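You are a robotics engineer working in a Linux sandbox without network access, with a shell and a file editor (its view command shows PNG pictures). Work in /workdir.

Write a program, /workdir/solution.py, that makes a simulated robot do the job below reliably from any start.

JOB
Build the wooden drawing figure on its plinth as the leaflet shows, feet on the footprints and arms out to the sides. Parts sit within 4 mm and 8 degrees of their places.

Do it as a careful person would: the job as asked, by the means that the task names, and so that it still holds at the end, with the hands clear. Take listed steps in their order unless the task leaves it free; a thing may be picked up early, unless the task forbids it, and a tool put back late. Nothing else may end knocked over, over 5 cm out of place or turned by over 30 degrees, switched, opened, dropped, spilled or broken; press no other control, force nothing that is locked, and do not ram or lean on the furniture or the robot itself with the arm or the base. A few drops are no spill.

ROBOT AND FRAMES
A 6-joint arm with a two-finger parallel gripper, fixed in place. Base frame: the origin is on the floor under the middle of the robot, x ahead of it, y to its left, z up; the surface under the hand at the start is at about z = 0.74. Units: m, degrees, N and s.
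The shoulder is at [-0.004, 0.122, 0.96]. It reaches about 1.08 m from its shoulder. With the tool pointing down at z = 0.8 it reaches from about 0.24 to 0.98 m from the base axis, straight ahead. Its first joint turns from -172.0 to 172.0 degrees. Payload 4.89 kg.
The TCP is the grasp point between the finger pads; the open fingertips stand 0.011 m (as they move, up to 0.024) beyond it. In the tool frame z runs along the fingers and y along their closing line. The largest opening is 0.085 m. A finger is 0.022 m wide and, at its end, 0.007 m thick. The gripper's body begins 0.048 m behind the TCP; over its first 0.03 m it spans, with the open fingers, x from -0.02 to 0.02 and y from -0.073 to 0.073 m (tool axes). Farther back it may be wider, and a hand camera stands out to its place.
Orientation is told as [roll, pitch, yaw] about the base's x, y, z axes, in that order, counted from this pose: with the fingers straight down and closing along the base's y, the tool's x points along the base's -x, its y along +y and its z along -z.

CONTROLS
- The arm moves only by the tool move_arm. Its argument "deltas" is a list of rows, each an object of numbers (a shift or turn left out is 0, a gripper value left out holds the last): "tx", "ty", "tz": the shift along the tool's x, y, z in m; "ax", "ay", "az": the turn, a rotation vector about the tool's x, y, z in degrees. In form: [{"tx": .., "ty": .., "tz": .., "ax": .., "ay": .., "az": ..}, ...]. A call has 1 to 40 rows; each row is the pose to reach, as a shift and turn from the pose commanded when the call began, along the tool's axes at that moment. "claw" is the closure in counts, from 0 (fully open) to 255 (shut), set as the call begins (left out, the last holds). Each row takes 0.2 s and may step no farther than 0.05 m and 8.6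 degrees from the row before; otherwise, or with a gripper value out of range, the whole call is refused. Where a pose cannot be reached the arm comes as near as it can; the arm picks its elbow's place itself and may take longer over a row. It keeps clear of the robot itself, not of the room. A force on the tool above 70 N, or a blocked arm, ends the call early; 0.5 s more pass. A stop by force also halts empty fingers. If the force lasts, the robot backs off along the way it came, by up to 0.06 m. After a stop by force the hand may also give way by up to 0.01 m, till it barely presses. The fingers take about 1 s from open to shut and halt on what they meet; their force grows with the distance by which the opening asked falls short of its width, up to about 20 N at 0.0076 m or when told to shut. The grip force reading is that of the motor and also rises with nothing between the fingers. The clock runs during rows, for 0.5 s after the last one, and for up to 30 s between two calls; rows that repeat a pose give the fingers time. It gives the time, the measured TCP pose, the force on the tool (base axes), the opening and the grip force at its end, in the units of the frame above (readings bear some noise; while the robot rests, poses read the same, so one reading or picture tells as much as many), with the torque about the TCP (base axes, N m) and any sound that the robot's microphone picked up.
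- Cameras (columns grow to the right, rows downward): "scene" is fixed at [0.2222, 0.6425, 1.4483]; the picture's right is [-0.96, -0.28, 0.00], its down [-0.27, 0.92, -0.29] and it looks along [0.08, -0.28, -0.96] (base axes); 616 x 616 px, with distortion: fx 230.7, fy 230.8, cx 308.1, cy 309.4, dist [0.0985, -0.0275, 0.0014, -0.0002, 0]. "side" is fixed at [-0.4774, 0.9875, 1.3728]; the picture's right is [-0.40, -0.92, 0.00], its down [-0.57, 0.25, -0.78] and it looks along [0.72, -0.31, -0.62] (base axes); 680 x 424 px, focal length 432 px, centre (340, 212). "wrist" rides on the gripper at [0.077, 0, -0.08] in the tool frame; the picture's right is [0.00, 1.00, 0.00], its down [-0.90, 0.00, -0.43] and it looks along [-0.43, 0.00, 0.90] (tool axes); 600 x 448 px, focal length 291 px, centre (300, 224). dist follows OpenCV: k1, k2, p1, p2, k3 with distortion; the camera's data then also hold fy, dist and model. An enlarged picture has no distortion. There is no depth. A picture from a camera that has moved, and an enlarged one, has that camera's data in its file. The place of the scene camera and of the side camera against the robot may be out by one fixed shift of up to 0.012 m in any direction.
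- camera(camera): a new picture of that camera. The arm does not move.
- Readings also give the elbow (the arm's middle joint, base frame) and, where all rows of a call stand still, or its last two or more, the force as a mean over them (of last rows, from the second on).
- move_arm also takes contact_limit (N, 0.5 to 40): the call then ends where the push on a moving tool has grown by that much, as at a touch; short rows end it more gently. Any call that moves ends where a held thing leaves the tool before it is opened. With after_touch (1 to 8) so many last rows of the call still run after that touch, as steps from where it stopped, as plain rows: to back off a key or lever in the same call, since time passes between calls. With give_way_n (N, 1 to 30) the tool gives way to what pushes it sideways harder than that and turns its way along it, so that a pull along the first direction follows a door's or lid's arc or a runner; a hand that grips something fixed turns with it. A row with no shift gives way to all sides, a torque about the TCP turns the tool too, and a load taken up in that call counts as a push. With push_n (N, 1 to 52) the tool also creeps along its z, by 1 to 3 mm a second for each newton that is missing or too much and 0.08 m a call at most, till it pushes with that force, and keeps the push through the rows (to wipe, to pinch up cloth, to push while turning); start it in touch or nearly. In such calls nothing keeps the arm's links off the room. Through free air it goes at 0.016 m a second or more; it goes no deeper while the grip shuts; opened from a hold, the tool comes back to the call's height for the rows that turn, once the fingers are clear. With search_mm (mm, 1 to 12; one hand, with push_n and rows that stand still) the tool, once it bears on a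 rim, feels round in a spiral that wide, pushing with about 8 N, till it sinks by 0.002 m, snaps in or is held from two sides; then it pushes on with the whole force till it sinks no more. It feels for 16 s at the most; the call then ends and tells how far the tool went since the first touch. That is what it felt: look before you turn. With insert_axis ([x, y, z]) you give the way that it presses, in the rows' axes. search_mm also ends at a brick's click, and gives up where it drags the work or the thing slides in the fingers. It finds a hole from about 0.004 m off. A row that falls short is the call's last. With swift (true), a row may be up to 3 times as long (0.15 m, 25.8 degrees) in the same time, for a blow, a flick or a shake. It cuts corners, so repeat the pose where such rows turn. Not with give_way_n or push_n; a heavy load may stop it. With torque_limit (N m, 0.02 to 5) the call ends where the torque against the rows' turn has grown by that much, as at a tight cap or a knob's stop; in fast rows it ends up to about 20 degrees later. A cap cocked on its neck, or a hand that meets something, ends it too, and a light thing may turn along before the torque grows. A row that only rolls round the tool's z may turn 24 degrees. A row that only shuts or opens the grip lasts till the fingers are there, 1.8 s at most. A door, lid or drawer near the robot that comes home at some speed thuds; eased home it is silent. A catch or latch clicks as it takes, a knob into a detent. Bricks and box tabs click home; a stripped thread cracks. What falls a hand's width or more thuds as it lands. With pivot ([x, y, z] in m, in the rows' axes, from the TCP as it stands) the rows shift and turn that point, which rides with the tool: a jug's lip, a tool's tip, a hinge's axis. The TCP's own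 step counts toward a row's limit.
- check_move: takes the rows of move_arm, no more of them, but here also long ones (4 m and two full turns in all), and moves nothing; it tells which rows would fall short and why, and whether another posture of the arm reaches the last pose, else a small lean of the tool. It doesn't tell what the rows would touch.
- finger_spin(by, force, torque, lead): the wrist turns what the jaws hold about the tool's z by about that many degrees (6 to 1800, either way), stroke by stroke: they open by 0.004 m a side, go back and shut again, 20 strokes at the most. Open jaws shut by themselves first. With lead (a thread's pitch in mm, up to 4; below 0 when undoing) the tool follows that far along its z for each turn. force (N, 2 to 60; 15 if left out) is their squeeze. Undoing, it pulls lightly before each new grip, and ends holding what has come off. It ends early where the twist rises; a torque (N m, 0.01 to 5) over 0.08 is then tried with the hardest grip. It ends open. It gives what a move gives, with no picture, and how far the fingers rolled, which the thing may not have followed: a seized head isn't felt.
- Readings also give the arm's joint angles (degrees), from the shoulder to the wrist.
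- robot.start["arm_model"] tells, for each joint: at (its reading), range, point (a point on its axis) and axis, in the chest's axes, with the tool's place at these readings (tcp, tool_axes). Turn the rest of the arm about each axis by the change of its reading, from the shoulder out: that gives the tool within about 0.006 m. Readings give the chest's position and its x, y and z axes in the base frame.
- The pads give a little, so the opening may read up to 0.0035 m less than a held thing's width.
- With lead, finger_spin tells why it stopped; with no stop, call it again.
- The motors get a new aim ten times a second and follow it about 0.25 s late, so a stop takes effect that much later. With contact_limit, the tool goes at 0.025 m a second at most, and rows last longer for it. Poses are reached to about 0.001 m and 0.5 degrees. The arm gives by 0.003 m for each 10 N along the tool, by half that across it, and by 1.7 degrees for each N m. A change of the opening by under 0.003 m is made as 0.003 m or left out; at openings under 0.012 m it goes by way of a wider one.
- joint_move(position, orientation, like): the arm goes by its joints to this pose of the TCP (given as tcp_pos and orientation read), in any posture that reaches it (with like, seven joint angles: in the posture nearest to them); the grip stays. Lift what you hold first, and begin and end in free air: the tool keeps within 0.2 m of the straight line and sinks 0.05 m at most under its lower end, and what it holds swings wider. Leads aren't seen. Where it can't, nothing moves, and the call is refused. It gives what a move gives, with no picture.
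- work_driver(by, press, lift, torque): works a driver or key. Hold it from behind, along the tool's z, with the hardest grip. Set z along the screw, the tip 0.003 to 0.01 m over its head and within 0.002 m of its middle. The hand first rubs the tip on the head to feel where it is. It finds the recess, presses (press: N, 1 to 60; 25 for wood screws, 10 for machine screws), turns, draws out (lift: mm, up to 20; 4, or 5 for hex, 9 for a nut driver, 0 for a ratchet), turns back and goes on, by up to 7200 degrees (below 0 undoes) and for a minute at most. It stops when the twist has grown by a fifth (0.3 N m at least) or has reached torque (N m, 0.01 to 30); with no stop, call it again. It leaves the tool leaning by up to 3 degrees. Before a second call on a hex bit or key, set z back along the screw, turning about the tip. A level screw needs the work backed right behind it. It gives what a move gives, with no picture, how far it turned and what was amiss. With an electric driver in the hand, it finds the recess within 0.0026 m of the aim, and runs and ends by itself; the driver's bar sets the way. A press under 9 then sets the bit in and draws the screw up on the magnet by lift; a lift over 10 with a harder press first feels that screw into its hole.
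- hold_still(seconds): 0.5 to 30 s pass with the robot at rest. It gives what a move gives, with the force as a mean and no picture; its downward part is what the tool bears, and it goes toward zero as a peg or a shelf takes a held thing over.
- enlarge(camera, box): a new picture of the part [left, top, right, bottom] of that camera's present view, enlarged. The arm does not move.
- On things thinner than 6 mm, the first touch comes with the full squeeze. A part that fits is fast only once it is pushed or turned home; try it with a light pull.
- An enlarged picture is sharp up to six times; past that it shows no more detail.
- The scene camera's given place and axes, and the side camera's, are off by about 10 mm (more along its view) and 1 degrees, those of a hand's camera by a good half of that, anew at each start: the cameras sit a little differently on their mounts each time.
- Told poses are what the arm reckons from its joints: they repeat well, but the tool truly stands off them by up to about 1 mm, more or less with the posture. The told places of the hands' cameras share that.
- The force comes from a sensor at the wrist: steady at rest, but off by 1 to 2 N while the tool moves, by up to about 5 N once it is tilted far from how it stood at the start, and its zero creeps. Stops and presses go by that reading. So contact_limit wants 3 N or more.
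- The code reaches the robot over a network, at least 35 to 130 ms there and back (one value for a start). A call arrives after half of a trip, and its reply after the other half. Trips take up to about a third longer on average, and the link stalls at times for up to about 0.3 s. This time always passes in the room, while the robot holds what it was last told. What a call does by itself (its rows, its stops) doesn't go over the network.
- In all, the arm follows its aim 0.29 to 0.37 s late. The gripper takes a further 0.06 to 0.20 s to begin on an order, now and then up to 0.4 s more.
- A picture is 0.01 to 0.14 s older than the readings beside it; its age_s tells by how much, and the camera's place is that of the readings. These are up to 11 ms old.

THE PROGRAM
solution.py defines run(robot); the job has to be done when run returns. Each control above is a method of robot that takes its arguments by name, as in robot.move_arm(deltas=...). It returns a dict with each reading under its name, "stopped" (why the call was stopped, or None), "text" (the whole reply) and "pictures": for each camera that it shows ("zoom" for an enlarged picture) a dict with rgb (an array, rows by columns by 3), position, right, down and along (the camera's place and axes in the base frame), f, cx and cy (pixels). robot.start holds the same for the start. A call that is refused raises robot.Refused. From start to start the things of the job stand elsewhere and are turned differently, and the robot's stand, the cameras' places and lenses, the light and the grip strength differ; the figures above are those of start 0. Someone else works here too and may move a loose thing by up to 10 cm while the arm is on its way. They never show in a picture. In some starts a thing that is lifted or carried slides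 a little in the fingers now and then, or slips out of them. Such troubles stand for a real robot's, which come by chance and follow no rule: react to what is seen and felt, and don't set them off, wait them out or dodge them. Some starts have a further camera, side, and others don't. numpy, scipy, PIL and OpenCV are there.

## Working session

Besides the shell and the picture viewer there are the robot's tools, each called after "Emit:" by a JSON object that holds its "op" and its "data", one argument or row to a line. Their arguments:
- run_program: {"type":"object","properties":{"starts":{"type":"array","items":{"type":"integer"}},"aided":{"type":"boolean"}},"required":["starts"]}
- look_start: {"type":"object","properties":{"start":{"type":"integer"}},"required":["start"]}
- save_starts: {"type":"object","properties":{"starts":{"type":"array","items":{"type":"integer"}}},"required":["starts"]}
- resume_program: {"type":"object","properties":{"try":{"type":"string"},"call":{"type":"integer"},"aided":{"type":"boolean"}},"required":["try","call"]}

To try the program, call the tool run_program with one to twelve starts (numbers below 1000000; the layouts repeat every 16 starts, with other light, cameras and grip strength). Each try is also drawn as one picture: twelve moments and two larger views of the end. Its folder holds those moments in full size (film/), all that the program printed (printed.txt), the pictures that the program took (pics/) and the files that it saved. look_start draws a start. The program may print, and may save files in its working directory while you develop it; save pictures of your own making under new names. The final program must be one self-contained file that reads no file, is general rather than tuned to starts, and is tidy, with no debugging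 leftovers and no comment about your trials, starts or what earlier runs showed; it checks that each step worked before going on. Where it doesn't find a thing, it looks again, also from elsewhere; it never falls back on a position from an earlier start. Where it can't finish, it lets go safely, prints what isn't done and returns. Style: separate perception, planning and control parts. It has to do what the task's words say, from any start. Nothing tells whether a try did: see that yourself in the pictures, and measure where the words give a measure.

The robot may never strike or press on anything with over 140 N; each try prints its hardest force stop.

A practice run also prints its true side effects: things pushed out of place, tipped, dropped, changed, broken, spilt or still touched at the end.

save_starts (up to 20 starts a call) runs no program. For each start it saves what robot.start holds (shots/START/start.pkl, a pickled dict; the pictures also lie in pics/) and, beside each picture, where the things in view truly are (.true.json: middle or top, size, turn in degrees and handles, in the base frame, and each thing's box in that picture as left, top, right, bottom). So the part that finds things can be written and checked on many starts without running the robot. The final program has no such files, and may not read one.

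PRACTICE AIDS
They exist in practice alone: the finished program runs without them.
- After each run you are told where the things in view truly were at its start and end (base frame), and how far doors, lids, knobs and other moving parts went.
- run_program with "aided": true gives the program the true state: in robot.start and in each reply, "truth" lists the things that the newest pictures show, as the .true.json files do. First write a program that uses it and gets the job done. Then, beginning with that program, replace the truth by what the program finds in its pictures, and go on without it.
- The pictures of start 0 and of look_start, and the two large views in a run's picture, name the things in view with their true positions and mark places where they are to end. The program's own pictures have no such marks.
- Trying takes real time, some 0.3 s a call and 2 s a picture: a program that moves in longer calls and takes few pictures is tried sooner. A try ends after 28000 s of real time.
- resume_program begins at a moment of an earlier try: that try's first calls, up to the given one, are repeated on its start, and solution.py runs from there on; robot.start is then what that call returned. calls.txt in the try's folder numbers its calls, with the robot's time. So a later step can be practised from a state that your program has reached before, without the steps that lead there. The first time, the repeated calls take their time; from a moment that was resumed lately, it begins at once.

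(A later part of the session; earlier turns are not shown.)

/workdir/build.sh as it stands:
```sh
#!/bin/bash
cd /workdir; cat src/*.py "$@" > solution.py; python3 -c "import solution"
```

```bash
cd /workdir; cat src/h_scout.py src/i_builder.py dev.py
```

```text
# ======================================================================================
# Control, part 2: going to look, and keeping what is known of the table up to date
# ======================================================================================

class Scout:
    HIGH = 0.41  # above the table; clear of the leaflet and of the finished figure

    def __init__(self, arm, world):
        self.arm, self.world = arm, world

    def travel(self, goal, opening=None):
        """Goes to a tool pose round all that is known, and sets empty fingers to the opening on the way."""
        arm = self.arm
        way = self.world.space().route(arm.aim, goal, max(opening or 0, arm.opening), arm.load)
        arm.follow(way, **({} if opening is None else {"claw": arm.claw_for(opening)}))

    def tour(self, poses, opening=None):
        """Visits those of the poses that can be reached safely; yields the number of each on arrival."""
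        for number, pose in enumerate(poses):
            if self.world.space().clearance(pose, max(opening or 0, self.arm.opening), self.arm.load) > Space.TIGHT:
                try:
                    self.travel(pose, opening)
                except NoWay:
                    continue
                yield number

    def views_from(self, poses, points, opening=None):
        views = [self.arm.look(points) for _ in self.tour(poses, opening)]
        if not views:
            raise Trouble("there is no place to look from")
        return views

    def rise(self, radius=None):
        """Takes the hand up above everything, if asked also to a radius from the robot, and opens it there."""
        aim, kinematics = self.arm.aim, self.world.kinematics
        out = (aim[:3, 3] - kinematics.base) * (1, 1, 0)
        place = kinematics.base * (1, 1, 0) + unit(out) * (radius or np.linalg.norm(out)) + Z * (self.world.table + self.HIGH)
        bearings = (yaw_of(aim @ pose_of(rotation=TOOL_DOWN)), outward_bearing(kinematics, place))
        poses = (kinematics.nearest_reached(pose_of(place, turn(Z * bearing) @ TOOL_DOWN)) for bearing in bearings)
        if next(self.tour([pose for pose in poses if pose is not None]), None) is None:
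            raise Trouble("there is no clear way up")
        if not self.arm.load:
            self.arm.set_fingers(WIDEST)

    def withdraw(self):
        self.rise(0.45)

    def find_plinth(self):
        """Looks all round, from here and then from farther to each side, until the plinth shows."""
        kinematics, table = self.world.kinematics, self.world.table
        here = self.arm.aim[:3, 3] - kinematics.base
        places = [kinematics.base + turn(Z * pan * DEG) @ here for pan in (0, 35, -35, 70, -70)]
        poses = [pose_of(place, turn(Z * (outward_bearing(kinematics, place) + turned * DEG)) @ TOOL_DOWN)
                 for place in places for turned in (0, 80, 155, -80)]
        for _ in self.tour(poses):
            for place in plinth_places(self.arm.look(), table):
                body = fit_plinth([self.arm.look(PLINTH.points * 1.3 + place)], place)
                if body.support > 0.58:
                    return Thing(PLINTH, body.pose)
        raise Trouble("the plinth is nowhere to be seen")

    def first_look(self):
        """Finds the plinth, calibrates the camera on it, and maps the table."""
        arm, world = self.arm, self.world
        self.rise()
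        plinth = self.find_plinth()
        centre, rim_points = (*plinth.pose[:2, 3], world.table), apply(plinth.pose, PLINTH.points * 1.2)
        pairs = [(arm.look(), arm.look(rim_points))
                 for _ in self.tour(ring_round(world.kinematics, np.array(centre), 0.36, 8))]
        views, close = (list(some) for some in zip(*pairs))
        arm.white = table_white(views, plinth.pose)
        for last in (False, True):
            for view in close:
                view.adopt(arm.mount, arm.white)
            arm.mount, body = calibrate(close, plinth)
            plinth, world.table = Thing(PLINTH, body.pose), body.pose[2, 3]
            for view in views:
                view.adopt(arm.mount, arm.white)
            world.leaflet = [leaflet for leaflet in [find_leaflet(stereo_points(views), world.table)] if leaflet]
            world.fixed = np.concatenate([np.zeros((0, 3))] + [apply(leaflet.pose, leaflet.shape.skin(8 * MM))
                                                               for leaflet in world.leaflet])
            if not last:
                close += self.views_from(calibration_poses(world.kinematics, plinth.middle), rim_points)
        if body.support < 0.5:
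            arm.mount = np.eye(4)
            raise Trouble("the camera could not be calibrated")
        world.steps[0].thing = plinth
        self.find_parts(views, plinth.pose[:3, 3])
        low, world.spots = survey_ground(views, world.table, world.things(), world.things() + world.leaflet)
        world.fixed = np.r_[world.fixed, low]

    def find_parts(self, views, centre):
        """Finds missing parts in wide views, and goes back to those views' places to tell them apart close up."""
        world = self.world
        for _ in range(3):
            known = world.things() + world.leaflet
            shapes = list(dict.fromkeys(world.missing))
            guesses = list(Finder(views, world.table, known, shapes).run(centre, 0.6)) if shapes else []
            rough = [some[0] for some in guesses]
            chosen = [telling_views(views, thing, known + rough) for thing in rough]
            visits, close = [view for view in views[::-1] if any(view in some for some in chosen)], [[] for _ in rough]
            for number in self.tour([view.tool for view in visits]):
                for thing, wanted, taken in zip(rough, chosen, close):
                    if visits[number] in wanted:
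                        taken.append(self.arm.look(thing.middle + 0.045 * np.r_[np.eye(3), -np.eye(3)]))
            found = share_out([identify(taken, some, known + [thing for thing in rough if thing is not some[0]])
                               for taken, some in zip(close, guesses) if len(taken) > 1], world.missing)
            world.loose += found
            if not found:
                return

    def search(self, centre):
        """Looks round a point, forgets loose parts that aren't where they were, and finds missing ones."""
        world = self.world
        centre = np.array((*centre[:2], world.table))
        views = [self.arm.look() for _ in self.tour(ring_round(world.kinematics, centre, self.HIGH, 7), WIDEST)]
        world.loose = [thing for thing in world.loose if still_there(views, thing, world.things(thing))]
        self.find_parts(views, centre)

    def review(self, lost_at):
        """Checks the whole table anew, and searches farther afield while a part is missing."""
        world = self.world
        self.rise()
        self.check_plinth()
        self.check_figure()
        plinth = world.plinth[:3, 3]
        self.search(plinth)
        afield = [plinth + 0.4 * heading(yaw_of(world.plinth) + angle * DEG) for angle in (-90, -30, -150, 20, 160)]
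        for centre in [lost_at] + sorted(afield, key=lambda point: np.linalg.norm(point - lost_at)):
            if world.missing:
                self.search(centre)

    def front_views(self, points):
        """Close views of a piece of the figure from in front."""
        middle, ahead = (points.min(0) + points.max(0)) / 2, yaw_of(self.world.plinth) + np.pi / 2
        poses = (looking_at(middle, 0.27, ahead + turned * DEG, 12 * DEG) for turned in (-50, 0, 50))
        return self.views_from([pose for pose in map(self.world.kinematics.nearest_reached, poses) if pose is not None],
                               points)

    def check_plinth(self):
        """Makes sure of the plinth's place; if it has been moved, the figure has gone with it."""
        world, plinth = self.world, self.world.steps[0].thing
        outward = outward_bearing(world.kinematics, plinth.middle)
        views = self.views_from([looking_at(plinth.middle, 0.5, outward + turned * DEG, 12 * DEG) for turned in (-40, 40)],
                                apply(plinth.pose, PLINTH.points * 1.3))
        body = fit(views, plinth, [4 * MM, 4 * MM, 0.3 * MM, 0, 0, 0.03], others=world.things())
        if body.support < 0.45:
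            self.rise()
            found = self.find_plinth()
            body = fit_plinth(self.views_from(ring_round(world.kinematics, found.pose[:3, 3], self.HIGH, 3), found.points),
                              found.pose[:3, 3])
        if body.support > 0.45 and gap(body.pose, plinth.pose)[0] > 2 * MM:
            motion = body.pose @ inverse(plinth.pose)
            for thing in world.figure:
                thing.pose = motion @ thing.pose

    def check_figure(self):
        """Looks at the figure's topmost parts, and counts those that aren't there as not done."""
        world = self.world
        while tops := [step for step in world.steps[1:] if step.thing and not world.borne_by(step)]:
            steps = [step for step in world.steps if any(step in world.linked(top) for top in tops)]
            views = self.front_views(np.concatenate([step.thing.points for step in steps]))
            for step, body in fit_figure(views, steps, world.things()).items():
                if step.thing and body.support < 0.5 and not self.find_turned(views, step):
                    world.take_out(step)
            if all(step.thing for step in steps):
                return

    def find_turned(self, views, step):
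        """Tells whether a part sits on its peg turned some other way, and notes how."""
        world, moved = self.world, [step, *self.world.borne_by(step)]
        others = world.things(*(other.thing for other in moved))
        turns = [step.thing.pose @ pose_of(rotation=turn(Z * angle * DEG))
                 for angle in range(0, 360 if step.shape.symmetry else 1, 12)]
        body = max((fit(views, Thing(step.shape, pose), [1.5 * MM, 1.5 * MM, MM, 0.08, 0.08, 0.08], others=others)
                    for pose in turns), key=lambda body: body.support)
        if body.support < 0.62 or np.linalg.norm(body.pose[:3, 3] - step.socket) > 0.006:
            return False
        motion = body.pose @ inverse(step.thing.pose)
        for other in moved:
            other.thing.pose = motion @ other.thing.pose
        return True

    def locate(self, views, thing):
        """Refines a loose part's pose; it has to be there in the newest view, too."""
        others = self.world.things(thing)
        body = fit_loose(views, thing, others)
        newest = fit_loose(views[-1:], Thing(thing.shape, body.pose), others, 0.1)
        if body.support < 0.65 or newest.support < 0.55:
            self.world.loose.remove(thing)
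            raise Trouble(f"the {thing.shape.name} is not where it was")
        thing.pose = body.pose


# ======================================================================================
# Control, part 3: the job
# ======================================================================================

class Builder:
    HOVER = 0.035
    MOST_TROUBLES = 14
    MOST_MOVES = 50

    def __init__(self, robot):
        self.arm, self.world = Arm(robot), World(Kinematics(robot.start))
        self.scout, self.planner = Scout(self.arm, self.world), Planner(self.world)
        self.doubt_at = None  # where something went wrong, until the table has been checked
        self.reviewed = True  # whether the table has been checked since the last move
        self.regrasps, self.corrections, self.moves = Counter(), 0, 0

    def build(self):
        """Works until the figure stands or too much has gone wrong; tells whether it stands."""
        for _ in range(self.MOST_TROUBLES):
            try:
                while self.moves < self.MOST_MOVES:
                    if not self.advance():
                        return True
            except Trouble as trouble:
                print(f"Trouble: {trouble}.")
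                self.doubt_at = self.arm.pose[:3, 3] if self.doubt_at is None else self.doubt_at
        return False

    def advance(self):
        """Does the next thing that is due; tells whether there was one."""
        world = self.world
        if self.arm.load:
            self.set_aside()
        elif not world.steps[0].thing:
            self.scout.first_look()
            self.doubt_at = world.plinth[:3, 3] if world.missing else None
        elif self.doubt_at is not None:
            self.scout.review(self.doubt_at)
            self.doubt_at, self.reviewed = None, True
        elif world.open_steps:
            step = world.open_steps[0]
            self.carry_out(self.planner.early_move(step) or self.planner.next_move(step))
        else:
            return self.correct()
        return True

    def carry_out(self, move):
        self.moves += 1
        move = self.take(move)
        self.reviewed = False
        (self.fit_on if move.step else self.set_down)(move)

    def take(self, move):
        """Looks at a part closely, grasps it and lifts it; gives the move as it stands after that look."""
        arm, world, scout, thing = self.arm, self.world, self.scout, move.thing
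        hover = backed_off(thing.pose @ move.grasp.tool)
        views = scout.views_from(viewpoints(world.space(), hover, move.grasp.opening), thing.points, move.grasp.opening)
        scout.locate(views, thing)
        move = self.planner.again(move, hover)
        self.planner.failed.append(thing.pose @ move.grasp.tool)
        scout.travel(backed_off(thing.pose @ move.grasp.tool), move.grasp.opening)
        if not self.reviewed and stray_wood(arm.look(), world.things() + world.leaflet, thing.middle):
            raise Trouble(f"something has come to lie beside the {thing.shape.name}")
        scout.locate(views + [arm.look(thing.points)], thing)
        tool = thing.pose @ move.grasp.tool
        if not (arm.slide(tool, stride=0.01, contact_limit=6) and arm.grip(thing, move.grasp)):
            arm.set_fingers(move.grasp.opening)
            arm.slide(backed_off(tool))
            world.loose.remove(thing)
            raise Trouble(f"the fingers did not get the {thing.shape.name}")
        world.loose.remove(thing)
        self.planner.failed.pop()
        arm.slide(shifted(tool, Z * LIFT), stride=0.006)
        return move

    def set_down(self, move):
        """Stands the held part on the table, feeling for the top."""
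        arm = self.arm
        self.scout.travel(shifted(move.goal @ inverse(arm.load.pose), Z * LIFT))
        body, _ = fit_held([arm.look(arm.held.points)], arm.load)
        arm.load.pose = body.pose if body.support > 0.6 else arm.load.pose
        tool = move.goal @ inverse(arm.load.pose)
        if arm.slide(shifted(tool, Z * 0.005), stride=0.006, contact_limit=4):
            arm.slide(shifted(tool, Z * -0.003), stride=0.0007, contact_limit=3.5)
        thing = arm.held
        settled = swing(thing.pose[:3, 2], Z) if thing.pose[2, 2] > 0.85 else np.eye(3)
        self.world.loose.append(Thing(thing.shape, stood(thing.shape, settled @ thing.pose[:3, :3],
                                                         np.array((*thing.middle[:2], self.world.table)))))
        arm.release()
        arm.slide(backed_off(arm.aim), stride=0.008)

    def set_aside(self):
        """Puts the held part down in the open, to be taken afresh."""
        arm = self.arm
        grasp = replace(arm.grasp, tool=inverse(arm.load.pose))
        move = self.planner.setting_down(arm.held, [(0.0, grasp)])
        if move is None:
            raise Trouble(f"there is no place to put the {arm.load.shape.name} down")
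        self.set_down(move)

    def fit_on(self, move):
        """Lowers the held part onto its pegs, lets go, and checks that it sits there."""
        arm, world, step = self.arm, self.world, move.step
        spin = (inverse(step.seat(world.plinth)) @ move.goal)[:3, :3]

        def tool_at(height):
            return step.seat(world.plinth) @ pose_of(Z * height, spin) @ inverse(arm.load.pose)

        for _ in range(2):
            if not self.aim(step, tool_at(self.HOVER)):
                return
            self.scout.travel(tool_at(0.03))
            if arm.slide(tool_at(PEG_LENGTH + 0.002), stride=0.006, contact_limit=5):
                arm.slide(tool_at(0), stride=0.002, contact_limit=9)
            if gap(arm.pose, tool_at(0))[0] < 0.003:
                break
            arm.slide(tool_at(self.HOVER), stride=0.005)
        else:
            raise Trouble(f"the {step.name} did not go onto its peg")
        step.thing = Thing(step.shape, step.seat(world.plinth) @ pose_of(rotation=spin))
        arm.release()
        arm.slide(backed_off(arm.aim), stride=0.01)
        views = self.scout.views_from(viewpoints(world.space(), arm.aim, arm.opening), self.focus(step))
        body = fit_figure(views, world.linked(step), world.things())[step]
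        if body.support < 0.58 or np.linalg.norm(body.pose[:3, 3] - step.socket) > 0.0035:
            raise Trouble(f"the {step.name} may not sit on its peg")

    def focus(self, step):
        """The points that a close picture of a part in place should take in."""
        steps = self.world.linked(step) if step.shape in (UPPER_ARM, FOREARM) else [step]
        return np.concatenate([other.thing.points for other in steps])

    def aim(self, step, hover):
        """Measures the held part and its pegs in the same pictures; tells whether the grasp is still good."""
        arm, world = self.arm, self.world
        bearers = np.concatenate([parent.thing.points for parent in step.parents])
        bearers = bearers[bearers[:, 2] > step.socket[2] - 0.045]
        views = [arm.look(np.r_[bearers, arm.held.points])
                 for _ in self.scout.tour(viewpoints(world.space(), hover, arm.opening, arm.load))]
        if not views:
            raise Trouble(f"the place of the {step.name} can't be reached")
        body, firm = fit_held(views, arm.load)
        arm.load.pose = body.pose if body.support > 0.6 else arm.load.pose
        if not firm and self.regrasps[step] < 3:
            print(f"The {step.name} has slid in the fingers.")
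            self.regrasps[step] += 1
            return False
        steps = [other for other in world.steps if any(other in world.linked(parent) for parent in step.parents)]
        bodies = fit_figure(views, steps, world.things())
        if any(bodies[parent].support < 0.5 for parent in step.parents):
            raise Trouble(f"the peg for the {step.name} is not where it was")
        return True

    def correct(self):
        """Checks the finished figure, and takes off a part that is turned too far; tells whether work is left."""
        world = self.world
        self.scout.check_figure()
        if world.open_steps:
            raise Trouble(f"the {world.open_steps[0].name} is not in its place")
        turned = [step for step in world.steps[1:] if step.yaw_error(world.plinth) > step.yaw_limit]
        if not turned or self.corrections > 2:
            return False
        self.corrections += 1
        print(f"The {turned[0].name} is turned and is set again.")
        for step in world.borne_by(turned[0])[::-1]:
            move = self.planner.staging(step.thing)
            if move is None:
                return False
            world.loose.append(step.thing)
            step.thing = None
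            self.carry_out(move)
        world.loose.append(turned[0].thing)
        turned[0].thing = None
        return True

    def finish(self):
        """Leaves the hand empty and clear of everything, as far as that can be done safely."""
        for action in ([self.set_aside] if self.arm.load else []) + [self.scout.withdraw]:
            try:
                action()
            except Trouble as trouble:
                print(f"Trouble: {trouble}.")


def run(robot):
    builder = Builder(robot)
    done = builder.build()
    builder.finish()
    if done:
        print("The figure is built.")
    else:
        print("Not done:", ", ".join(step.name for step in builder.world.open_steps) or "the last check")


# ---------------- development hooks (not part of the final program) ----------------
import pickle, time as _time
np.set_printoptions(precision=2, suppress=True, linewidth=200)
LOG, NOTES, CTX = [], [], {}
def note(*a):
    NOTES.append(f"[{CTX['b'].arm.reading['time']:.0f}|{len(LOG)}] " + ' '.join(str(x) for x in a))
def ps(P): return f'{P[:3,3]*1000} rv {turn_vector(P[:3,:3])/DEG}'
def _wrap(owner, name, after=None, before=None):
    old = owner[name] if isinstance(owner, dict) else getattr(owner, name)
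    def new(*a, **k):
        if before: before(*a, **k)
        r = old(*a, **k)
        if after: after(r, *a, **k)
        return r
    if isinstance(owner, dict): owner[name] = new
    else: setattr(owner, name, new)
G = globals()
def _look(v, arm, *a, **k):
    import sys
    f = sys._getframe(2); names = []
    while f and len(names) < 3:
        if not f.f_code.co_name.startswith('<') and f.f_code.co_name != 'new': names.append(f.f_code.co_name)
        f = f.f_back
    v.index = len(LOG); w = CTX['b'].world
    LOG.append(('/'.join(names), dict(jpg=cv2.imencode('.jpg', v.rgb, [1, 97, cv2.IMWRITE_JPEG_SAMPLING_FACTOR, cv2.IMWRITE_JPEG_SAMPLING_FACTOR_444])[1], f=v.focal, cx=v.centre[0]+.5, cy=v.centre[1]+.5), v.tool, v.mount, v.white, arm.opening,
                arm.load and (arm.load.shape.name, arm.load.pose), [(t.shape.name, t.pose) for t in w.things()]))
_wrap(Arm, 'look', _look)
idx = lambda views: [v.index for v in views]
_wrap(G, 'calibrate', lambda r, *a: note('calib', ps(r[0]), 'plinth', ps(r[1].pose), round(r[1].support, 2)))
_wrap(G, 'identify', lambda r, v, g, o: note('ident', idx(v), g[0].middle[:2], ' '.join(f'{s.name}{"" if t.upright else "~"}:{m:.2f}' for s, (m, t) in sorted(r.items(), key=lambda x: -x[1][0])[:3])))
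_wrap(G, 'share_out', lambda r, *a: note('found', [t.shape.name + ('' if t.upright else '~') for t in r]))
_wrap(G, 'still_there', lambda r, v, t, o: r or note('gone', t.shape.name, t.middle))
_wrap(G, 'stray_wood', lambda r, v, *a: r and note('stray', v.index))
def _held(r, views, load):
    vs = [v.from_tool() for v in views]; spin = .05*(load.shape.symmetry > 0); pads = pose_of(Z*.015)
    for n, sp in (('tight', [.0003, .0007, .0004, .025, .007, spin]), ('loose', [.003, .001, .004, .03, .1, spin])):
        b = fit(vs, load, sp, pads); d = b.pose[:3, 3] - load.pose[:3, 3]; ray = unit(load.pose[:3, 3] - vs[0].pose[:3, 3])
        note('  held', idx(views), n, b.state[:3]*1000, b.state[3:]/DEG, 'perp %.2f' % (1000*(d @ np.cross(Y, ray))), round(b.support, 2), round(b.length*1000), r[1])
_wrap(G, 'fit_held', _held)
def _fig(r, views, steps, others):
    P = CTX['b'].world.plinth
    for st, b in r.items():
        note('  fig', idx(views), st.name, 'state', b.state[:3]*1000, 'off', ps(inverse(st.drawn(P)) @ st.thing.pose), round(b.support, 2), round(b.length*1000))
_wrap(G, 'fit_figure', _fig)
def _loc(self, views, thing):
    b = fit_loose(views, thing, self.world.things(thing)); n = fit_loose(views[-1:], Thing(thing.shape, b.pose), self.world.things(thing), .1)
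    note('  locate', idx(views), thing.shape.name, b.state[:3]*1000, b.state[3:]/DEG, round(b.support, 2), round(n.support, 2))
_wrap(Scout, 'locate', before=_loc)
_wrap(Builder, 'carry_out', before=lambda s, m: note('=====', m.step.name if m.step else 'stage ' + m.thing.shape.name, m.thing.middle, 'cost %.2f' % m.cost, 'lean %d -> %d' % tuple(angle_between((p @ m.grasp.tool)[:3, 2], -Z)/DEG for p in (m.thing.pose, m.goal)), 'w', m.grasp.width, 'to', m.goal[:3, 3]))
_wrap(Arm, 'grip', lambda r, a, t, g: note('  grip', r, a.opening, round(g.width, 4), 'F', a.force))
_wrap(Arm, 'release', before=lambda a: note('  release F', a.force))
def _send(a, *x, **k):
    pass
_old_send = Arm.send
def _send(a, *x, **k):
    try: return _old_send(a, *x, **k)
    finally:
        heard = [l for l in a.reading['text'].split('\n') if 'heard' in l]
        if a.reading['stopped'] or heard: note('  STOP', a.reading['stopped'], heard, a.pose[:3, 3]*1000, a.force)
Arm.send = _send
_wrap(Scout, 'review', before=lambda s, p: note('REVIEW', p))
_wrap(Scout, 'search', before=lambda s, p: note('search', p))
_print = print
def print(*a): note('PRINT', *a); _print(f"{CTX['b'].arm.reading['time']:.0f}s", *a)
_wrap(Builder, '__init__', lambda r, b, robot: CTX.update(b=b))
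_run = run
def run(robot):
    try: _run(robot)
    finally:
        open('notes.txt', 'w').write('\n'.join(NOTES)); w = CTX['b'].world
        pickle.dump((LOG, {k: v for k, v in robot.start.items() if k in ('arm_model', 'chest position', 'chest axes')}, dict(fixed=w.fixed, spots=w.spots, table=w.table)), open('log.pkl', 'wb'))
```

```bash
cd /workdir; ./build.sh dev.py && echo ok
```

```text
ok
```

Emit:
{"op": "run_program", "data": {
  "starts": [7,6]
}}

```text
start 7: the program ran to its end; ended at 916 s after 540 calls; force stops 0; side effects: none; picture: runs/014_start7/film.png
truly, at the start (base frame, m): wooden foot middle [0.097, 0.591, 0.757], turned 54.0 degrees; wooden foot middle [-0.002, 0.761, 0.757], turned -1.0 degrees; wooden shin middle [0.137, 0.791, 0.775], turned 89.0 degrees; wooden shin middle [0.259, 0.536, 0.787], turned 68.0 degrees; wooden thigh middle [0.514, 0.459, 0.779], turned 133.0 degrees; wooden thigh middle [0.441, 0.575, 0.779], turned 135.0 degrees; wooden pelvis middle [0.247, 0.758, 0.767], turned -46.0 degrees; wooden chest middle [-0.017, 0.594, 0.779], turned -38.0 degrees; wooden head middle [0.198, 0.815, 0.76], turned -26.0 degrees; wooden upper arm middle [0.329, 0.678, 0.753], turned -6.0 degrees; wooden upper arm middle [0.424, 0.316, 0.753], turned 51.0 degrees; wooden forearm middle [0.345, 0.46, 0.787], turned -36.0 degrees; wooden forearm middle [0.423, 0.477, 0.787], turned -36.0 degrees; peg board middle [0.342, 0.5, 0.751], turned -36.0 degrees; figure plinth middle [0.201, 0.64, 0.755], turned -45.0 degrees; leaflet middle [0.478, 0.775, 0.873], turned -44.0 degrees
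truly, at the end (base frame, m): wooden foot middle [0.189, 0.649, 0.777], turned -45.0 degrees; wooden foot middle [0.21, 0.627, 0.777], turned -44.0 degrees; wooden shin middle [0.218, 0.634, 0.818], turned 14.0 degrees; wooden shin middle [0.197, 0.656, 0.818], turned 70.0 degrees; wooden thigh middle [0.197, 0.656, 0.882], turned 28.0 degrees; wooden thigh middle [0.218, 0.634, 0.882], turned 0.0 degrees; wooden pelvis middle [0.207, 0.645, 0.938], turned -46.0 degrees; wooden chest middle [0.207, 0.645, 0.993], turned -44.0 degrees; wooden head middle [0.15, 0.761, 0.754], turned -73.0 degrees; wooden upper arm middle [0.329, 0.678, 0.753], turned -6.0 degrees; wooden upper arm middle [0.424, 0.316, 0.753], turned 51.0 degrees; wooden forearm middle [0.345, 0.46, 0.787], turned -36.0 degrees; wooden forearm middle [0.423, 0.477, 0.787], turned -36.0 degrees
470s Trouble: the head slipped out of the fingers.
506s Trouble: the arm was stopped on its way (None).
540s Trouble: the arm was stopped on its way (None).
574s Trouble: the arm was stopped on its way (None).
608s Trouble: the arm was stopped on its way (None).
642s Trouble: the arm was stopped on its way (None).
676s Trouble: the arm was stopped on its way (None).
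710s Trouble: the arm was stopped on its way (None).
743s Trouble: the arm was stopped on its way (None).
777s Trouble: the arm was stopped on its way (None).
811s Trouble: the arm was stopped on its way (None).
845s Trouble: the arm was stopped on its way (None).
879s Trouble: the arm was stopped on its way (None).
912s Trouble: the arm was stopped on its way (None).
916s Not done: head, right upper arm, left upper arm, right forearm, left forearm

start 6: the program ran to its end; ended at 2067 s after 1163 calls; force stops 0; side effects: figure thigh on the floor; picture: runs/014_start6/film.png
truly, at the start (base frame, m): wooden foot middle [0.175, 0.869, 0.757], turned 42.0 degrees; wooden foot middle [0.092, 0.672, 0.757], turned 81.0 degrees; wooden shin middle [0.259, 0.63, 0.749], turned 103.0 degrees; wooden shin middle [0.547, 0.561, 0.775], turned 149.0 degrees; wooden thigh middle [0.113, 0.753, 0.779], turned -121.0 degrees; wooden thigh middle [0.43, 0.742, 0.751], turned -47.0 degrees; wooden pelvis middle [0.216, 0.552, 0.767], turned -47.0 degrees; wooden chest middle [0.112, 0.961, 0.779], turned -66.0 degrees; wooden head middle [0.294, 0.502, 0.76], turned 140.0 degrees; wooden upper arm middle [0.221, 0.912, 0.753], turned 160.0 degrees; wooden upper arm middle [0.366, 0.438, 0.753], turned -165.0 degrees; wooden forearm middle [0.411, 0.603, 0.787], turned -35.0 degrees; wooden forearm middle [0.489, 0.622, 0.787], turned -35.0 degrees; peg board middle [0.407, 0.642, 0.751], turned -35.0 degrees; figure plinth middle [0.237, 0.746, 0.755], turned -45.0 degrees
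truly, at the end (base frame, m): wooden foot middle [0.246, 0.734, 0.777], turned -45.0 degrees; wooden foot middle [0.224, 0.755, 0.777], turned -46.0 degrees; wooden shin middle [0.254, 0.741, 0.818], turned 143.0 degrees; wooden shin middle [0.232, 0.762, 0.818], turned -31.0 degrees; wooden thigh middle [0.232, 0.762, 0.882], turned -136.0 degrees; wooden thigh middle [0.894, 0.144, 0.012], turned -44.0 degrees; wooden pelvis middle [0.216, 0.552, 0.767], turned -47.0 degrees; wooden chest middle [-0.075, 0.683, 0.779], turned 180.0 degrees; wooden head middle [0.294, 0.502, 0.76], turned 140.0 degrees; wooden upper arm middle [0.064, 0.524, 0.753], turned 160.0 degrees; wooden upper arm middle [0.366, 0.438, 0.753], turned -165.0 degrees; wooden forearm middle [0.411, 0.603, 0.787], turned -35.0 degrees; wooden forearm middle [0.489, 0.622, 0.787], turned -35.0 degrees
240s The left foot has slid in the fingers.
504s Trouble: the thigh slipped out of the fingers.
628s Trouble: the arm was stopped on its way (None).
747s Trouble: the arm was stopped on its way (None).
866s Trouble: the arm was stopped on its way (None).
984s Trouble: the arm was stopped on its way (None).
1103s Trouble: the arm was stopped on its way (None).
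1223s Trouble: the arm was stopped on its way (None).
1343s Trouble: the arm was stopped on its way (None).
1464s Trouble: the arm was stopped on its way (None).
1584s Trouble: the arm was stopped on its way (None).
1704s Trouble: the arm was stopped on its way (None).
1824s Trouble: the arm was stopped on its way (None).
1944s Trouble: the arm was stopped on its way (None).
2064s Trouble: the arm was stopped on its way (None).
2067s Not done: left thigh, pelvis, chest, head, right upper arm, left upper arm, right forearm, left forearm
```

```bash
cd /workdir; head -c 14000 runs/014_start7/notes.txt; echo; tail -20 runs/014_start7/calls.txt
```

```text
[32|18] calib [ 0.56 -5.71  2.97] rv [-0.21 -0.28  0.14] plinth [201.85 639.57 740.13] rv [ -0.    -0.   -45.14] 0.79
[50|23] calib [-0.95 -4.31  1.74] rv [-0.12 -0.1   0.26] plinth [201.86 639.6  741.37] rv [ -0.   -0.  -45.2] 0.8
[98|62] ident [30, 39, 52] [0.25 0.76] pelvis:0.68 head~:0.28 foot:0.21
[98|62] ident [31, 40, 58] [-0.02  0.59] chest:0.63 pelvis:0.21
[98|62] ident [32, 41, 51] [0.2  0.82] head:0.68 foot~:0.23
[98|62] ident [23, 34, 53] [0.1  0.59] foot:0.61 head~:0.18
[98|62] ident [24, 35, 45] [-0.    0.76] foot:0.60 head~:0.20 shin~:0.15
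[98|62] ident [25, 42, 54] [0.51 0.46] thigh:0.81 foot~:0.24 shin:0.24
[98|62] ident [36, 43, 55] [0.44 0.57] thigh:0.77 shin:0.29 forearm:0.22
[98|62] ident [33, 46, 59] [0.42 0.32] upper arm:0.56 shin~:0.27 forearm~:0.26
[98|62] ident [37, 47, 56] [0.33 0.68] upper arm:0.76 shin~:0.29 forearm~:0.28
[98|62] ident [26, 48, 60] [0.26 0.54] shin:0.74 forearm:0.33 foot~:0.21
[98|62] ident [27, 38, 49] [0.14 0.79] shin:0.73 forearm:0.26 foot~:0.15
[98|62] ident [28, 44, 57] [0.42 0.48] forearm:0.77 shin:0.21 foot~:0.13
[98|62] ident [29, 50, 61] [0.35 0.46] forearm:0.75 shin:0.19 foot~:0.15
[98|62] found ['pelvis', 'chest', 'head', 'foot', 'foot', 'thigh', 'thigh', 'upper arm', 'upper arm', 'shin', 'shin', 'forearm', 'forearm']
[98|62] found []
[98|62] ===== right foot [0.1  0.59 0.75] cost 0.42 lean 0 -> 0 w 0.042100000000000005 to [0.2  0.66 0.76]
[122|64]   locate [62, 63] foot [ 0.19 -0.43  0.24] [-0.11  0.19 -0.14] 0.95 0.96
[124|65]   locate [62, 63, 64] foot [0.07 0.01 0.27] [-0.04  0.19  0.07] 0.89 0.96
[130|65]   grip True 0.042 0.0421 F [ 0.07 -0.31  1.39]
[139|67]   held [65, 66] tight [-0.17 -0.26 -0.04] [ 0.   -0.14 -0.39] perp -0.12 0.85 250 True
[139|67]   held [65, 66] loose [-0.58 -0.13  0.45] [-0.24 -0.37 -0.08] perp -0.23 0.87 257 True
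[139|67]   fig [65, 66] plinth state [0.09 0.18 0.18] off [0. 0. 0.] rv [0. 0. 0.] 0.94 1332
[146|67]   release F [ 0.08 -0.07  2.32]
[154|69]   fig [67, 68] right foot state [0.08 0.28 0.74] off [-0.14  0.26  0.74] rv [ 0.05  0.06 -0.43] 0.96 380
[154|69] ===== left foot [-0.    0.76  0.75] cost 0.44 lean 0 -> 0 w 0.042100000000000005 to [0.22 0.63 0.76]
[163|71]   locate [69, 70] foot [1.49 0.45 1.39] [-0.11 -0.05 -0.41] 0.87 0.96
[165|73]   locate [69, 70, 72] foot [-0.1  -0.02 -0.46] [-0.09 -0.01 -0.23] 0.86 0.99
[171|73]   grip True 0.042 0.0421 F [-0.34 -0.41  0.51]
[179|75]   held [73, 74] tight [-0.38 -0.01  0.55] [ 0.54 -0.31  0.93] perp 0.08 0.62 181 True
[179|75]   held [73, 74] loose [-2.48 -0.11  2.85] [ 0.09 -0.17  0.81] perp -0.09 0.87 257 True
[179|75]   fig [73, 74] plinth state [-0.25 -0.38 -0.05] off [0. 0. 0.] rv [0. 0. 0.] 0.63 713
[185|75]   STOP stopped in row 6: the force on the tool changed by as much as was asked; the commanded pose now lies on the row's line, as far along as the tool got [] [211.5 627.2 796.7] [ 0.1 -1.1  0.2]
[191|77]   held [75, 76] tight [-0.42 -0.09  0.47] [ 0.26 -0.26  0.27] perp -0.07 0.7 206 True
[191|77]   held [75, 76] loose [-2.09 -0.1   2.29] [-0.4   0.11 -0.03] perp -0.16 0.89 263 True
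[191|77]   fig [75, 76] plinth state [-0.11  0.03 -0.05] off [0. 0. 0.] rv [0. 0. 0.] 0.89 1004
[198|77]   release F [2.07 0.35 1.7 ]
[206|79]   fig [77, 78] left foot state [-0.25 -0.28  0.75] off [ 0.02 -0.38  0.75] rv [-0.01 -0.06  1.02] 0.95 381
[206|79] ===== right shin [0.26 0.54 0.79] cost 0.00 lean 0 -> 0 w 0.0183 to [0.2  0.66 0.79]
[215|81]   locate [79, 80] shin [ 0.22 -0.42  0.5 ] [-0.02  0.12  0.  ] 0.98 0.99
[217|83]   locate [79, 80, 82] shin [ 0.   -0.01  0.07] [ 0.03 -0.03  0.  ] 0.99 1.0
[223|83]   grip True 0.018 0.0183 F [ 0.   -0.06  0.39]
[230|85]   held [83, 84] tight [0.16 0.04 0.17] [ 0.5  0.1 -0. ] perp 0.28 0.81 251 True
[230|85]   held [83, 84] loose [-0.02  0.04  0.39] [ 0.51  0.39 -0.  ] perp 0.40 0.85 230 True
[230|85]   fig [83, 84] right foot state [0.   0.18 1.64] off [-0.25  0.86  1.64] rv [ 0.08  0.06 -0.37] 0.86 353
[236|85]   release F [0.41 0.24 0.73]
[244|87]   fig [85, 86] right shin state [-0.08 -0.4  -0.88] off [0.01 0.5  0.76] rv [ 0.09 -0.1  30.  ] 0.96 315
[244|87] ===== left shin [0.14 0.79 0.77] cost 0.05 lean 0 -> 0 w 0.0183 to [0.22 0.63 0.79]
[257|89]   locate [87, 88] shin [0.91 0.55 0.74] [ 0.02 -0.14 -0.  ] 0.88 0.89
[260|91]   locate [87, 88, 90] shin [ 0.01 -0.08 -0.02] [ 0.03 -0.04 -0.  ] 0.91 0.98
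[266|91]   grip True 0.0177 0.0183 F [-0.41  0.38  0.75]
[275|93]   held [91, 92] tight [-0.17  0.22  0.03] [ 0.35 -0.3  -0.  ] perp -0.30 0.71 220 True
[275|93]   held [91, 92] loose [-1.03  0.23  0.86] [ 0.4   0.12 -0.  ] perp -0.35 0.81 254 True
[275|93]   fig [91, 92] left foot state [0.04 0.16 1.02] off [-0.06 -0.23  1.02] rv [-0.   -0.08  1.42] 0.82 336
[282|93]   release F [ 0.09 -0.07 -0.11]
[290|95]   fig [93, 94] left shin state [ 0.23  0.01 -0.63] off [ 0.06 -0.06  0.39] rv [  0.04  -0.06 -30.  ] 1.0 328
[290|95] ===== right thigh [0.51 0.46 0.78] cost 0.00 lean 0 -> 0 w 0.024 to [0.2  0.66 0.85]
[297|97]   locate [95, 96] thigh [-0.53 -0.62  0.35] [-0.01 -0.    0.  ] 0.91 0.92
[300|99]   locate [95, 96, 98] thigh [ 0.01  0.05 -0.07] [ 0.07 -0.01  0.  ] 0.93 0.97
[305|99]   grip True 0.0232 0.024 F [ 0.17 -0.43  0.4 ]
[315|101]   held [99, 100] tight [ 0.02 -0.13 -0.01] [ 0.16 -0.11  0.  ] perp -0.06 0.95 338 True
[315|101]   held [99, 100] loose [ 0.1  -0.13 -0.1 ] [ 0.16 -0.21  0.  ] perp -0.10 0.95 337 True
[315|101]   fig [99, 100] right shin state [0.08 0.17 0.28] off [-0.06  0.68  1.92] rv [ 0.23  0.16 30.  ] 0.76 230
[321|101]   release F [0.24 0.09 0.58]
[329|103]   fig [101, 102] right thigh state [ 0.19 -0.18 -0.92] off [0.42 0.5  1.  ] rv [  0.26  -0.08 -60.  ] 0.95 398
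[329|103] ===== left thigh [0.44 0.57 0.78] cost 0.11 lean 0 -> 0 w 0.024 to [0.22 0.63 0.85]
[335|105]   locate [103, 104] thigh [-0.69  0.33  0.23] [ 0.06 -0.21  0.  ] 0.93 0.94
[338|107]   locate [103, 104, 106] thigh [ 0.11 -0.01 -0.05] [0.07 0.04 0.  ] 0.93 0.97
[344|107]   grip True 0.0229 0.024 F [-0.21 -0.51  0.66]
[360|109]   held [107, 108] tight [-0.33  0.37  0.07] [ 0.34 -0.26 -0.  ] perp -0.40 0.81 286 True
[360|109]   held [107, 108] loose [3.74 1.13 2.7 ] [  2.64 -18.94   0.  ] perp -7.84 0.45 166 True
[360|109]   fig [107, 108] left shin state [ 0.14 -0.1   0.28] off [ 0.23 -0.03  1.3 ] rv [  0.1    0.02 -30.  ] 0.85 258
[367|109]   release F [-0.21 -0.72  0.11]
[375|111]   fig [109, 110] left thigh state [-0.01 -0.24 -0.2 ] off [ 0.39 -0.31  1.1 ] rv [ -0.09  -0.03 -90.  ] 0.99 414
[375|111] ===== pelvis [0.25 0.76 0.76] cost 0.15 lean 0 -> 0 w 0.032600000000000004 to [0.21 0.64 0.91]
[380|113]   locate [111, 112] pelvis [-0.1  -0.61 -0.32] [-0.16 -0.24  1.12] 0.96 0.94
[382|115]   locate [111, 112, 114] pelvis [0.04 0.07 0.11] [-0.13 -0.06  0.04] 0.93 0.93
[388|115]   grip True 0.0319 0.0326 F [0.09 0.56 1.44]
[396|117]   held [115, 116] tight [-0.41  0.06  0.27] [ 0.23 -0.14  0.21] perp -0.18 0.76 334 True
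[396|117]   held [115, 116] loose [-0.98  0.1   0.91] [ 0.16  0.56 -0.15] perp -0.13 0.78 304 True
[396|117]   fig [115, 116] right thigh state [ 0.21 -0.53 -1.12] off [0.94 0.28 0.8 ] rv [  0.67  -0.11 -60.  ] 0.72 291
[396|117]   fig [115, 116] left thigh state [-0.42 -0.14 -0.54] off [ 0.19 -0.71  0.76] rv [  0.13   0.08 -90.  ] 0.75 293
[402|117]   release F [-0.28 -0.34  0.84]
[410|119]   fig [117, 118] pelvis state [ 0.16 -0.36 -0.11] off [ 0.67 -0.73  0.67] rv [ -0.24  -0.13 179.01] 0.94 501
[410|119] ===== chest [-0.02  0.59  0.77] cost 0.00 lean 0 -> 0 w 0.0332 to [0.21 0.64 0.96]
[417|121]   locate [119, 120] chest [ 0.62 -0.47  0.04] [-0.09 -0.01  0.07] 0.89 0.91
[419|123]   locate [119, 120, 122] chest [0.   0.06 0.02] [ 0.    0.04 -0.01] 0.87 0.9
[425|123]   grip True 0.0328 0.0332 F [-0.54 -0.46  0.58]
[433|125]   held [123, 124] tight [-0.43  0.43 -0.19] [ 0.35  0.22 -4.52] perp -0.38 0.71 496 True
[433|125]   held [123, 124] loose [-0.73  0.45  0.03] [ 0.29  0.25 -4.52] perp -0.50 0.68 472 True
[433|125]   fig [123, 124] pelvis state [-0.01 -0.32 -0.25] off [ 0.88 -0.96  0.53] rv [ -1.13   0.47 179.64] 0.8 412
[440|125]   release F [-0.21 -0.79  0.41]
[448|127]   fig [125, 126] chest state [-0.05 -0.38 -0.27] off [ 0.57 -1.03  0.25] rv [   0.13   -0.33 -179.37] 0.83 766
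[448|127] ===== head [0.2  0.81 0.76] cost 2.23 lean 20 -> 19 w 0.0293 to [0.21 0.64 1.02]
[457|129]   locate [127, 128] head [-0.11  0.04  0.75] [-0.01  0.02  0.  ] 0.85 0.97
[459|131]   locate [127, 128, 130] head [ 0.12 -0.18 -0.32] [0.   0.01 0.  ] 0.87 0.98
[465|131]   grip True 0.0287 0.0293 F [-0.37  0.04  1.4 ]
[470|131]   STOP stopped in row 8: the held thing left the tool; the commanded pose is now the measured one ['heard: thud'] [ 251.7  749.  1004.3] [ 0.4 -0.1  1.2]
[470|131] PRINT Trouble: the head slipped out of the fingers.
[470|131] REVIEW [0.25 0.75 1.  ]
[492|136]   fig [133, 134, 135] chest state [-0.07  0.57 -0.59] off [ 0.11 -0.68 -0.06] rv [  -0.15    0.11 -179.25] 0.88 1032
[492|136] search [0.2  0.64 0.74]
[506|139] PRINT Trouble: the arm was stopped on its way (None).
[506|139] REVIEW [0.25 0.75 1.  ]
[526|144]   fig [141, 142, 143] chest state [-0.    0.11 -1.19] off [ 0.03 -0.6  -0.67] rv [  -0.16   -0.25 -179.35] 0.81 953
[526|144] search [0.2  0.64 0.74]
[540|147] PRINT Trouble: the arm was stopped on its way (None).
[540|147] REVIEW [0.25 0.75 1.  ]
[559|152]   fig [149, 150, 151] chest state [-0.15 -0.01 -0.88] off [-0.06 -0.72 -0.35] rv [  -0.22    0.01 -179.32] 0.82 959
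[559|152] search [0.2  0.64 0.74]
[574|155] PRINT Trouble: the arm was stopped on its way (None).
[574|155] REVIEW [0.25 0.75 1.  ]
[593|160]   fig [157, 158, 159] chest state [ 0.15 -0.08 -0.79] off [ 0.1  -0.67 -0.27] rv [  -0.15    0.08 -179.32] 0.78 917
[593|160] search [0.2  0.64 0.74]
[608|163] PRINT Trouble: the arm was stopped on its way (None).
[608|163] REVIEW [0.25 0.75 1.  ]
[627|168]   fig [165, 166, 167] chest state [ 0.13 -0.05 -1.01] off [ 0.23 -0.62 -0.48] rv [  -0.12   -0.08 -179.29] 0.88 1036
[627|168] search [0.2  0.64 0.74]
[642|171] PRINT Trouble: the arm was stopped on its way (None).
[642|171] REVIEW [0.25 0.75 1.  ]
[661|176]   fig [173, 174, 175] chest state [-0.05 -0.03 -0.93] off [ 0.21 -0.67 -0.41] rv [  -0.1    -0.04 -179.31] 0.89 1038
[661|176] search [0.2  0.64 0.74]
[676|179] PRINT Trouble: the arm was stopped on its way (None).
[676|179] REVIEW [0.25 0.75 1.  ]
[695|184]   fig [181, 182, 183] chest state [-0.08  0.09 -0.97] off [ 0.09 -0.66 -0.45] rv [  -0.12   -0.05 -179.32] 0.83 975
[695|184] search [0.2  0.64 0.74]
[710|187] PRINT Trouble: the arm was stopped on its way (None).
[710|187] REVIEW [0.25 0.75 1.  ]
[729|192]   fig [189, 190, 191] chest state [ 0.06 -0.02 -1.01] off [ 0.15 -0.64 -0.48] rv [  -0.15   -0.05 -179.32] 0.86 1009
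[729|192] search [0.2  0.64 0.74]
[743|195] PRINT Trouble: the arm was stopped on its way (None).
[743|195] REVIEW [0.25 0.75 1.  ]
[763|200]   fig [197, 198, 199] chest state [ 0.    0.02 -1.28] off [ 0.14 -0.62 -0.75] rv [  -0.15   -0.16 -179.31] 0.85 1000
[763|200] search [0.2  0.64 0.74]
[777|203] PRINT Trouble: the arm was stopped on its way (None).
[777|203] REVIEW [0.25 0.75 1.  ]
[796|208]   fig [205, 206, 207] chest state [-0.1   0.06 -0.95] off [ 0.03 -0.65 -0.43] rv [  -0.16   -0.02 -179.39] 0.82 965
[796|208] search [0.2  0.64 0.74]
[811|211] PRINT Trouble: the arm was stopped on its way (None).
[811|211] REVIEW [0.25 0.75 1.  ]
[830|216]   fig [213, 214, 215] chest state [ 0.18  0.03 -1.01] off [ 0.14 -0.49 -0.48] rv [  -0.11   -0.04 -179.32] 0.8 941
[830|216] search [0.2  0.64 0.74]
[845|219] PRINT Trouble: the arm was stopped on its way (None).
[845|219] REVIEW [0.25 0.75 1.  ]
[864|224]   fig [221, 222, 223] chest state [-0.17  0.03 -0.98] off [ 0.   -0.6  -0.45] rv [  -0.2    -0.09 -179.31] 0.86 1010
[864|224] search [0.2  0.64 0.74]
[879|227] PRINT Trouble: the arm was stopped on its way (None).
[879|227] REVIEW [0.25 0.75 1.  ]
[898|232]   fig [229, 230, 231] chest state [ 0.12 -0.02 -1.05] off [ 0.1  -0.53 -0.52] rv [  -0.21   -0.16 -179.3 ] 0.83 974
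[898|232] search [0.2  0.64 0.74]
[912|235] PRINT Trouble: the arm was stopped on its way (None).
[916|235] PRINT Not done: head, right upper arm, left upper arm, right forearm, left forearm
521 881.7 s move_arm
522 884.0 s move_arm
523 884.1 s enlarge
524 887.7 s move_arm
525 887.9 s enlarge
526 892.4 s move_arm
527 892.6 s enlarge
528 895.2 s move_arm
529 895.4 s enlarge
530 898.0 s move_arm
531 898.1 s enlarge
532 904.6 s move_arm
533 904.7 s enlarge
534 907.5 s move_arm
535 907.6 s enlarge
536 910.3 s move_arm
537 910.5 s enlarge
538 912.5 s move_arm
539 914.1 s move_arm
540 915.6 s move_arm
```

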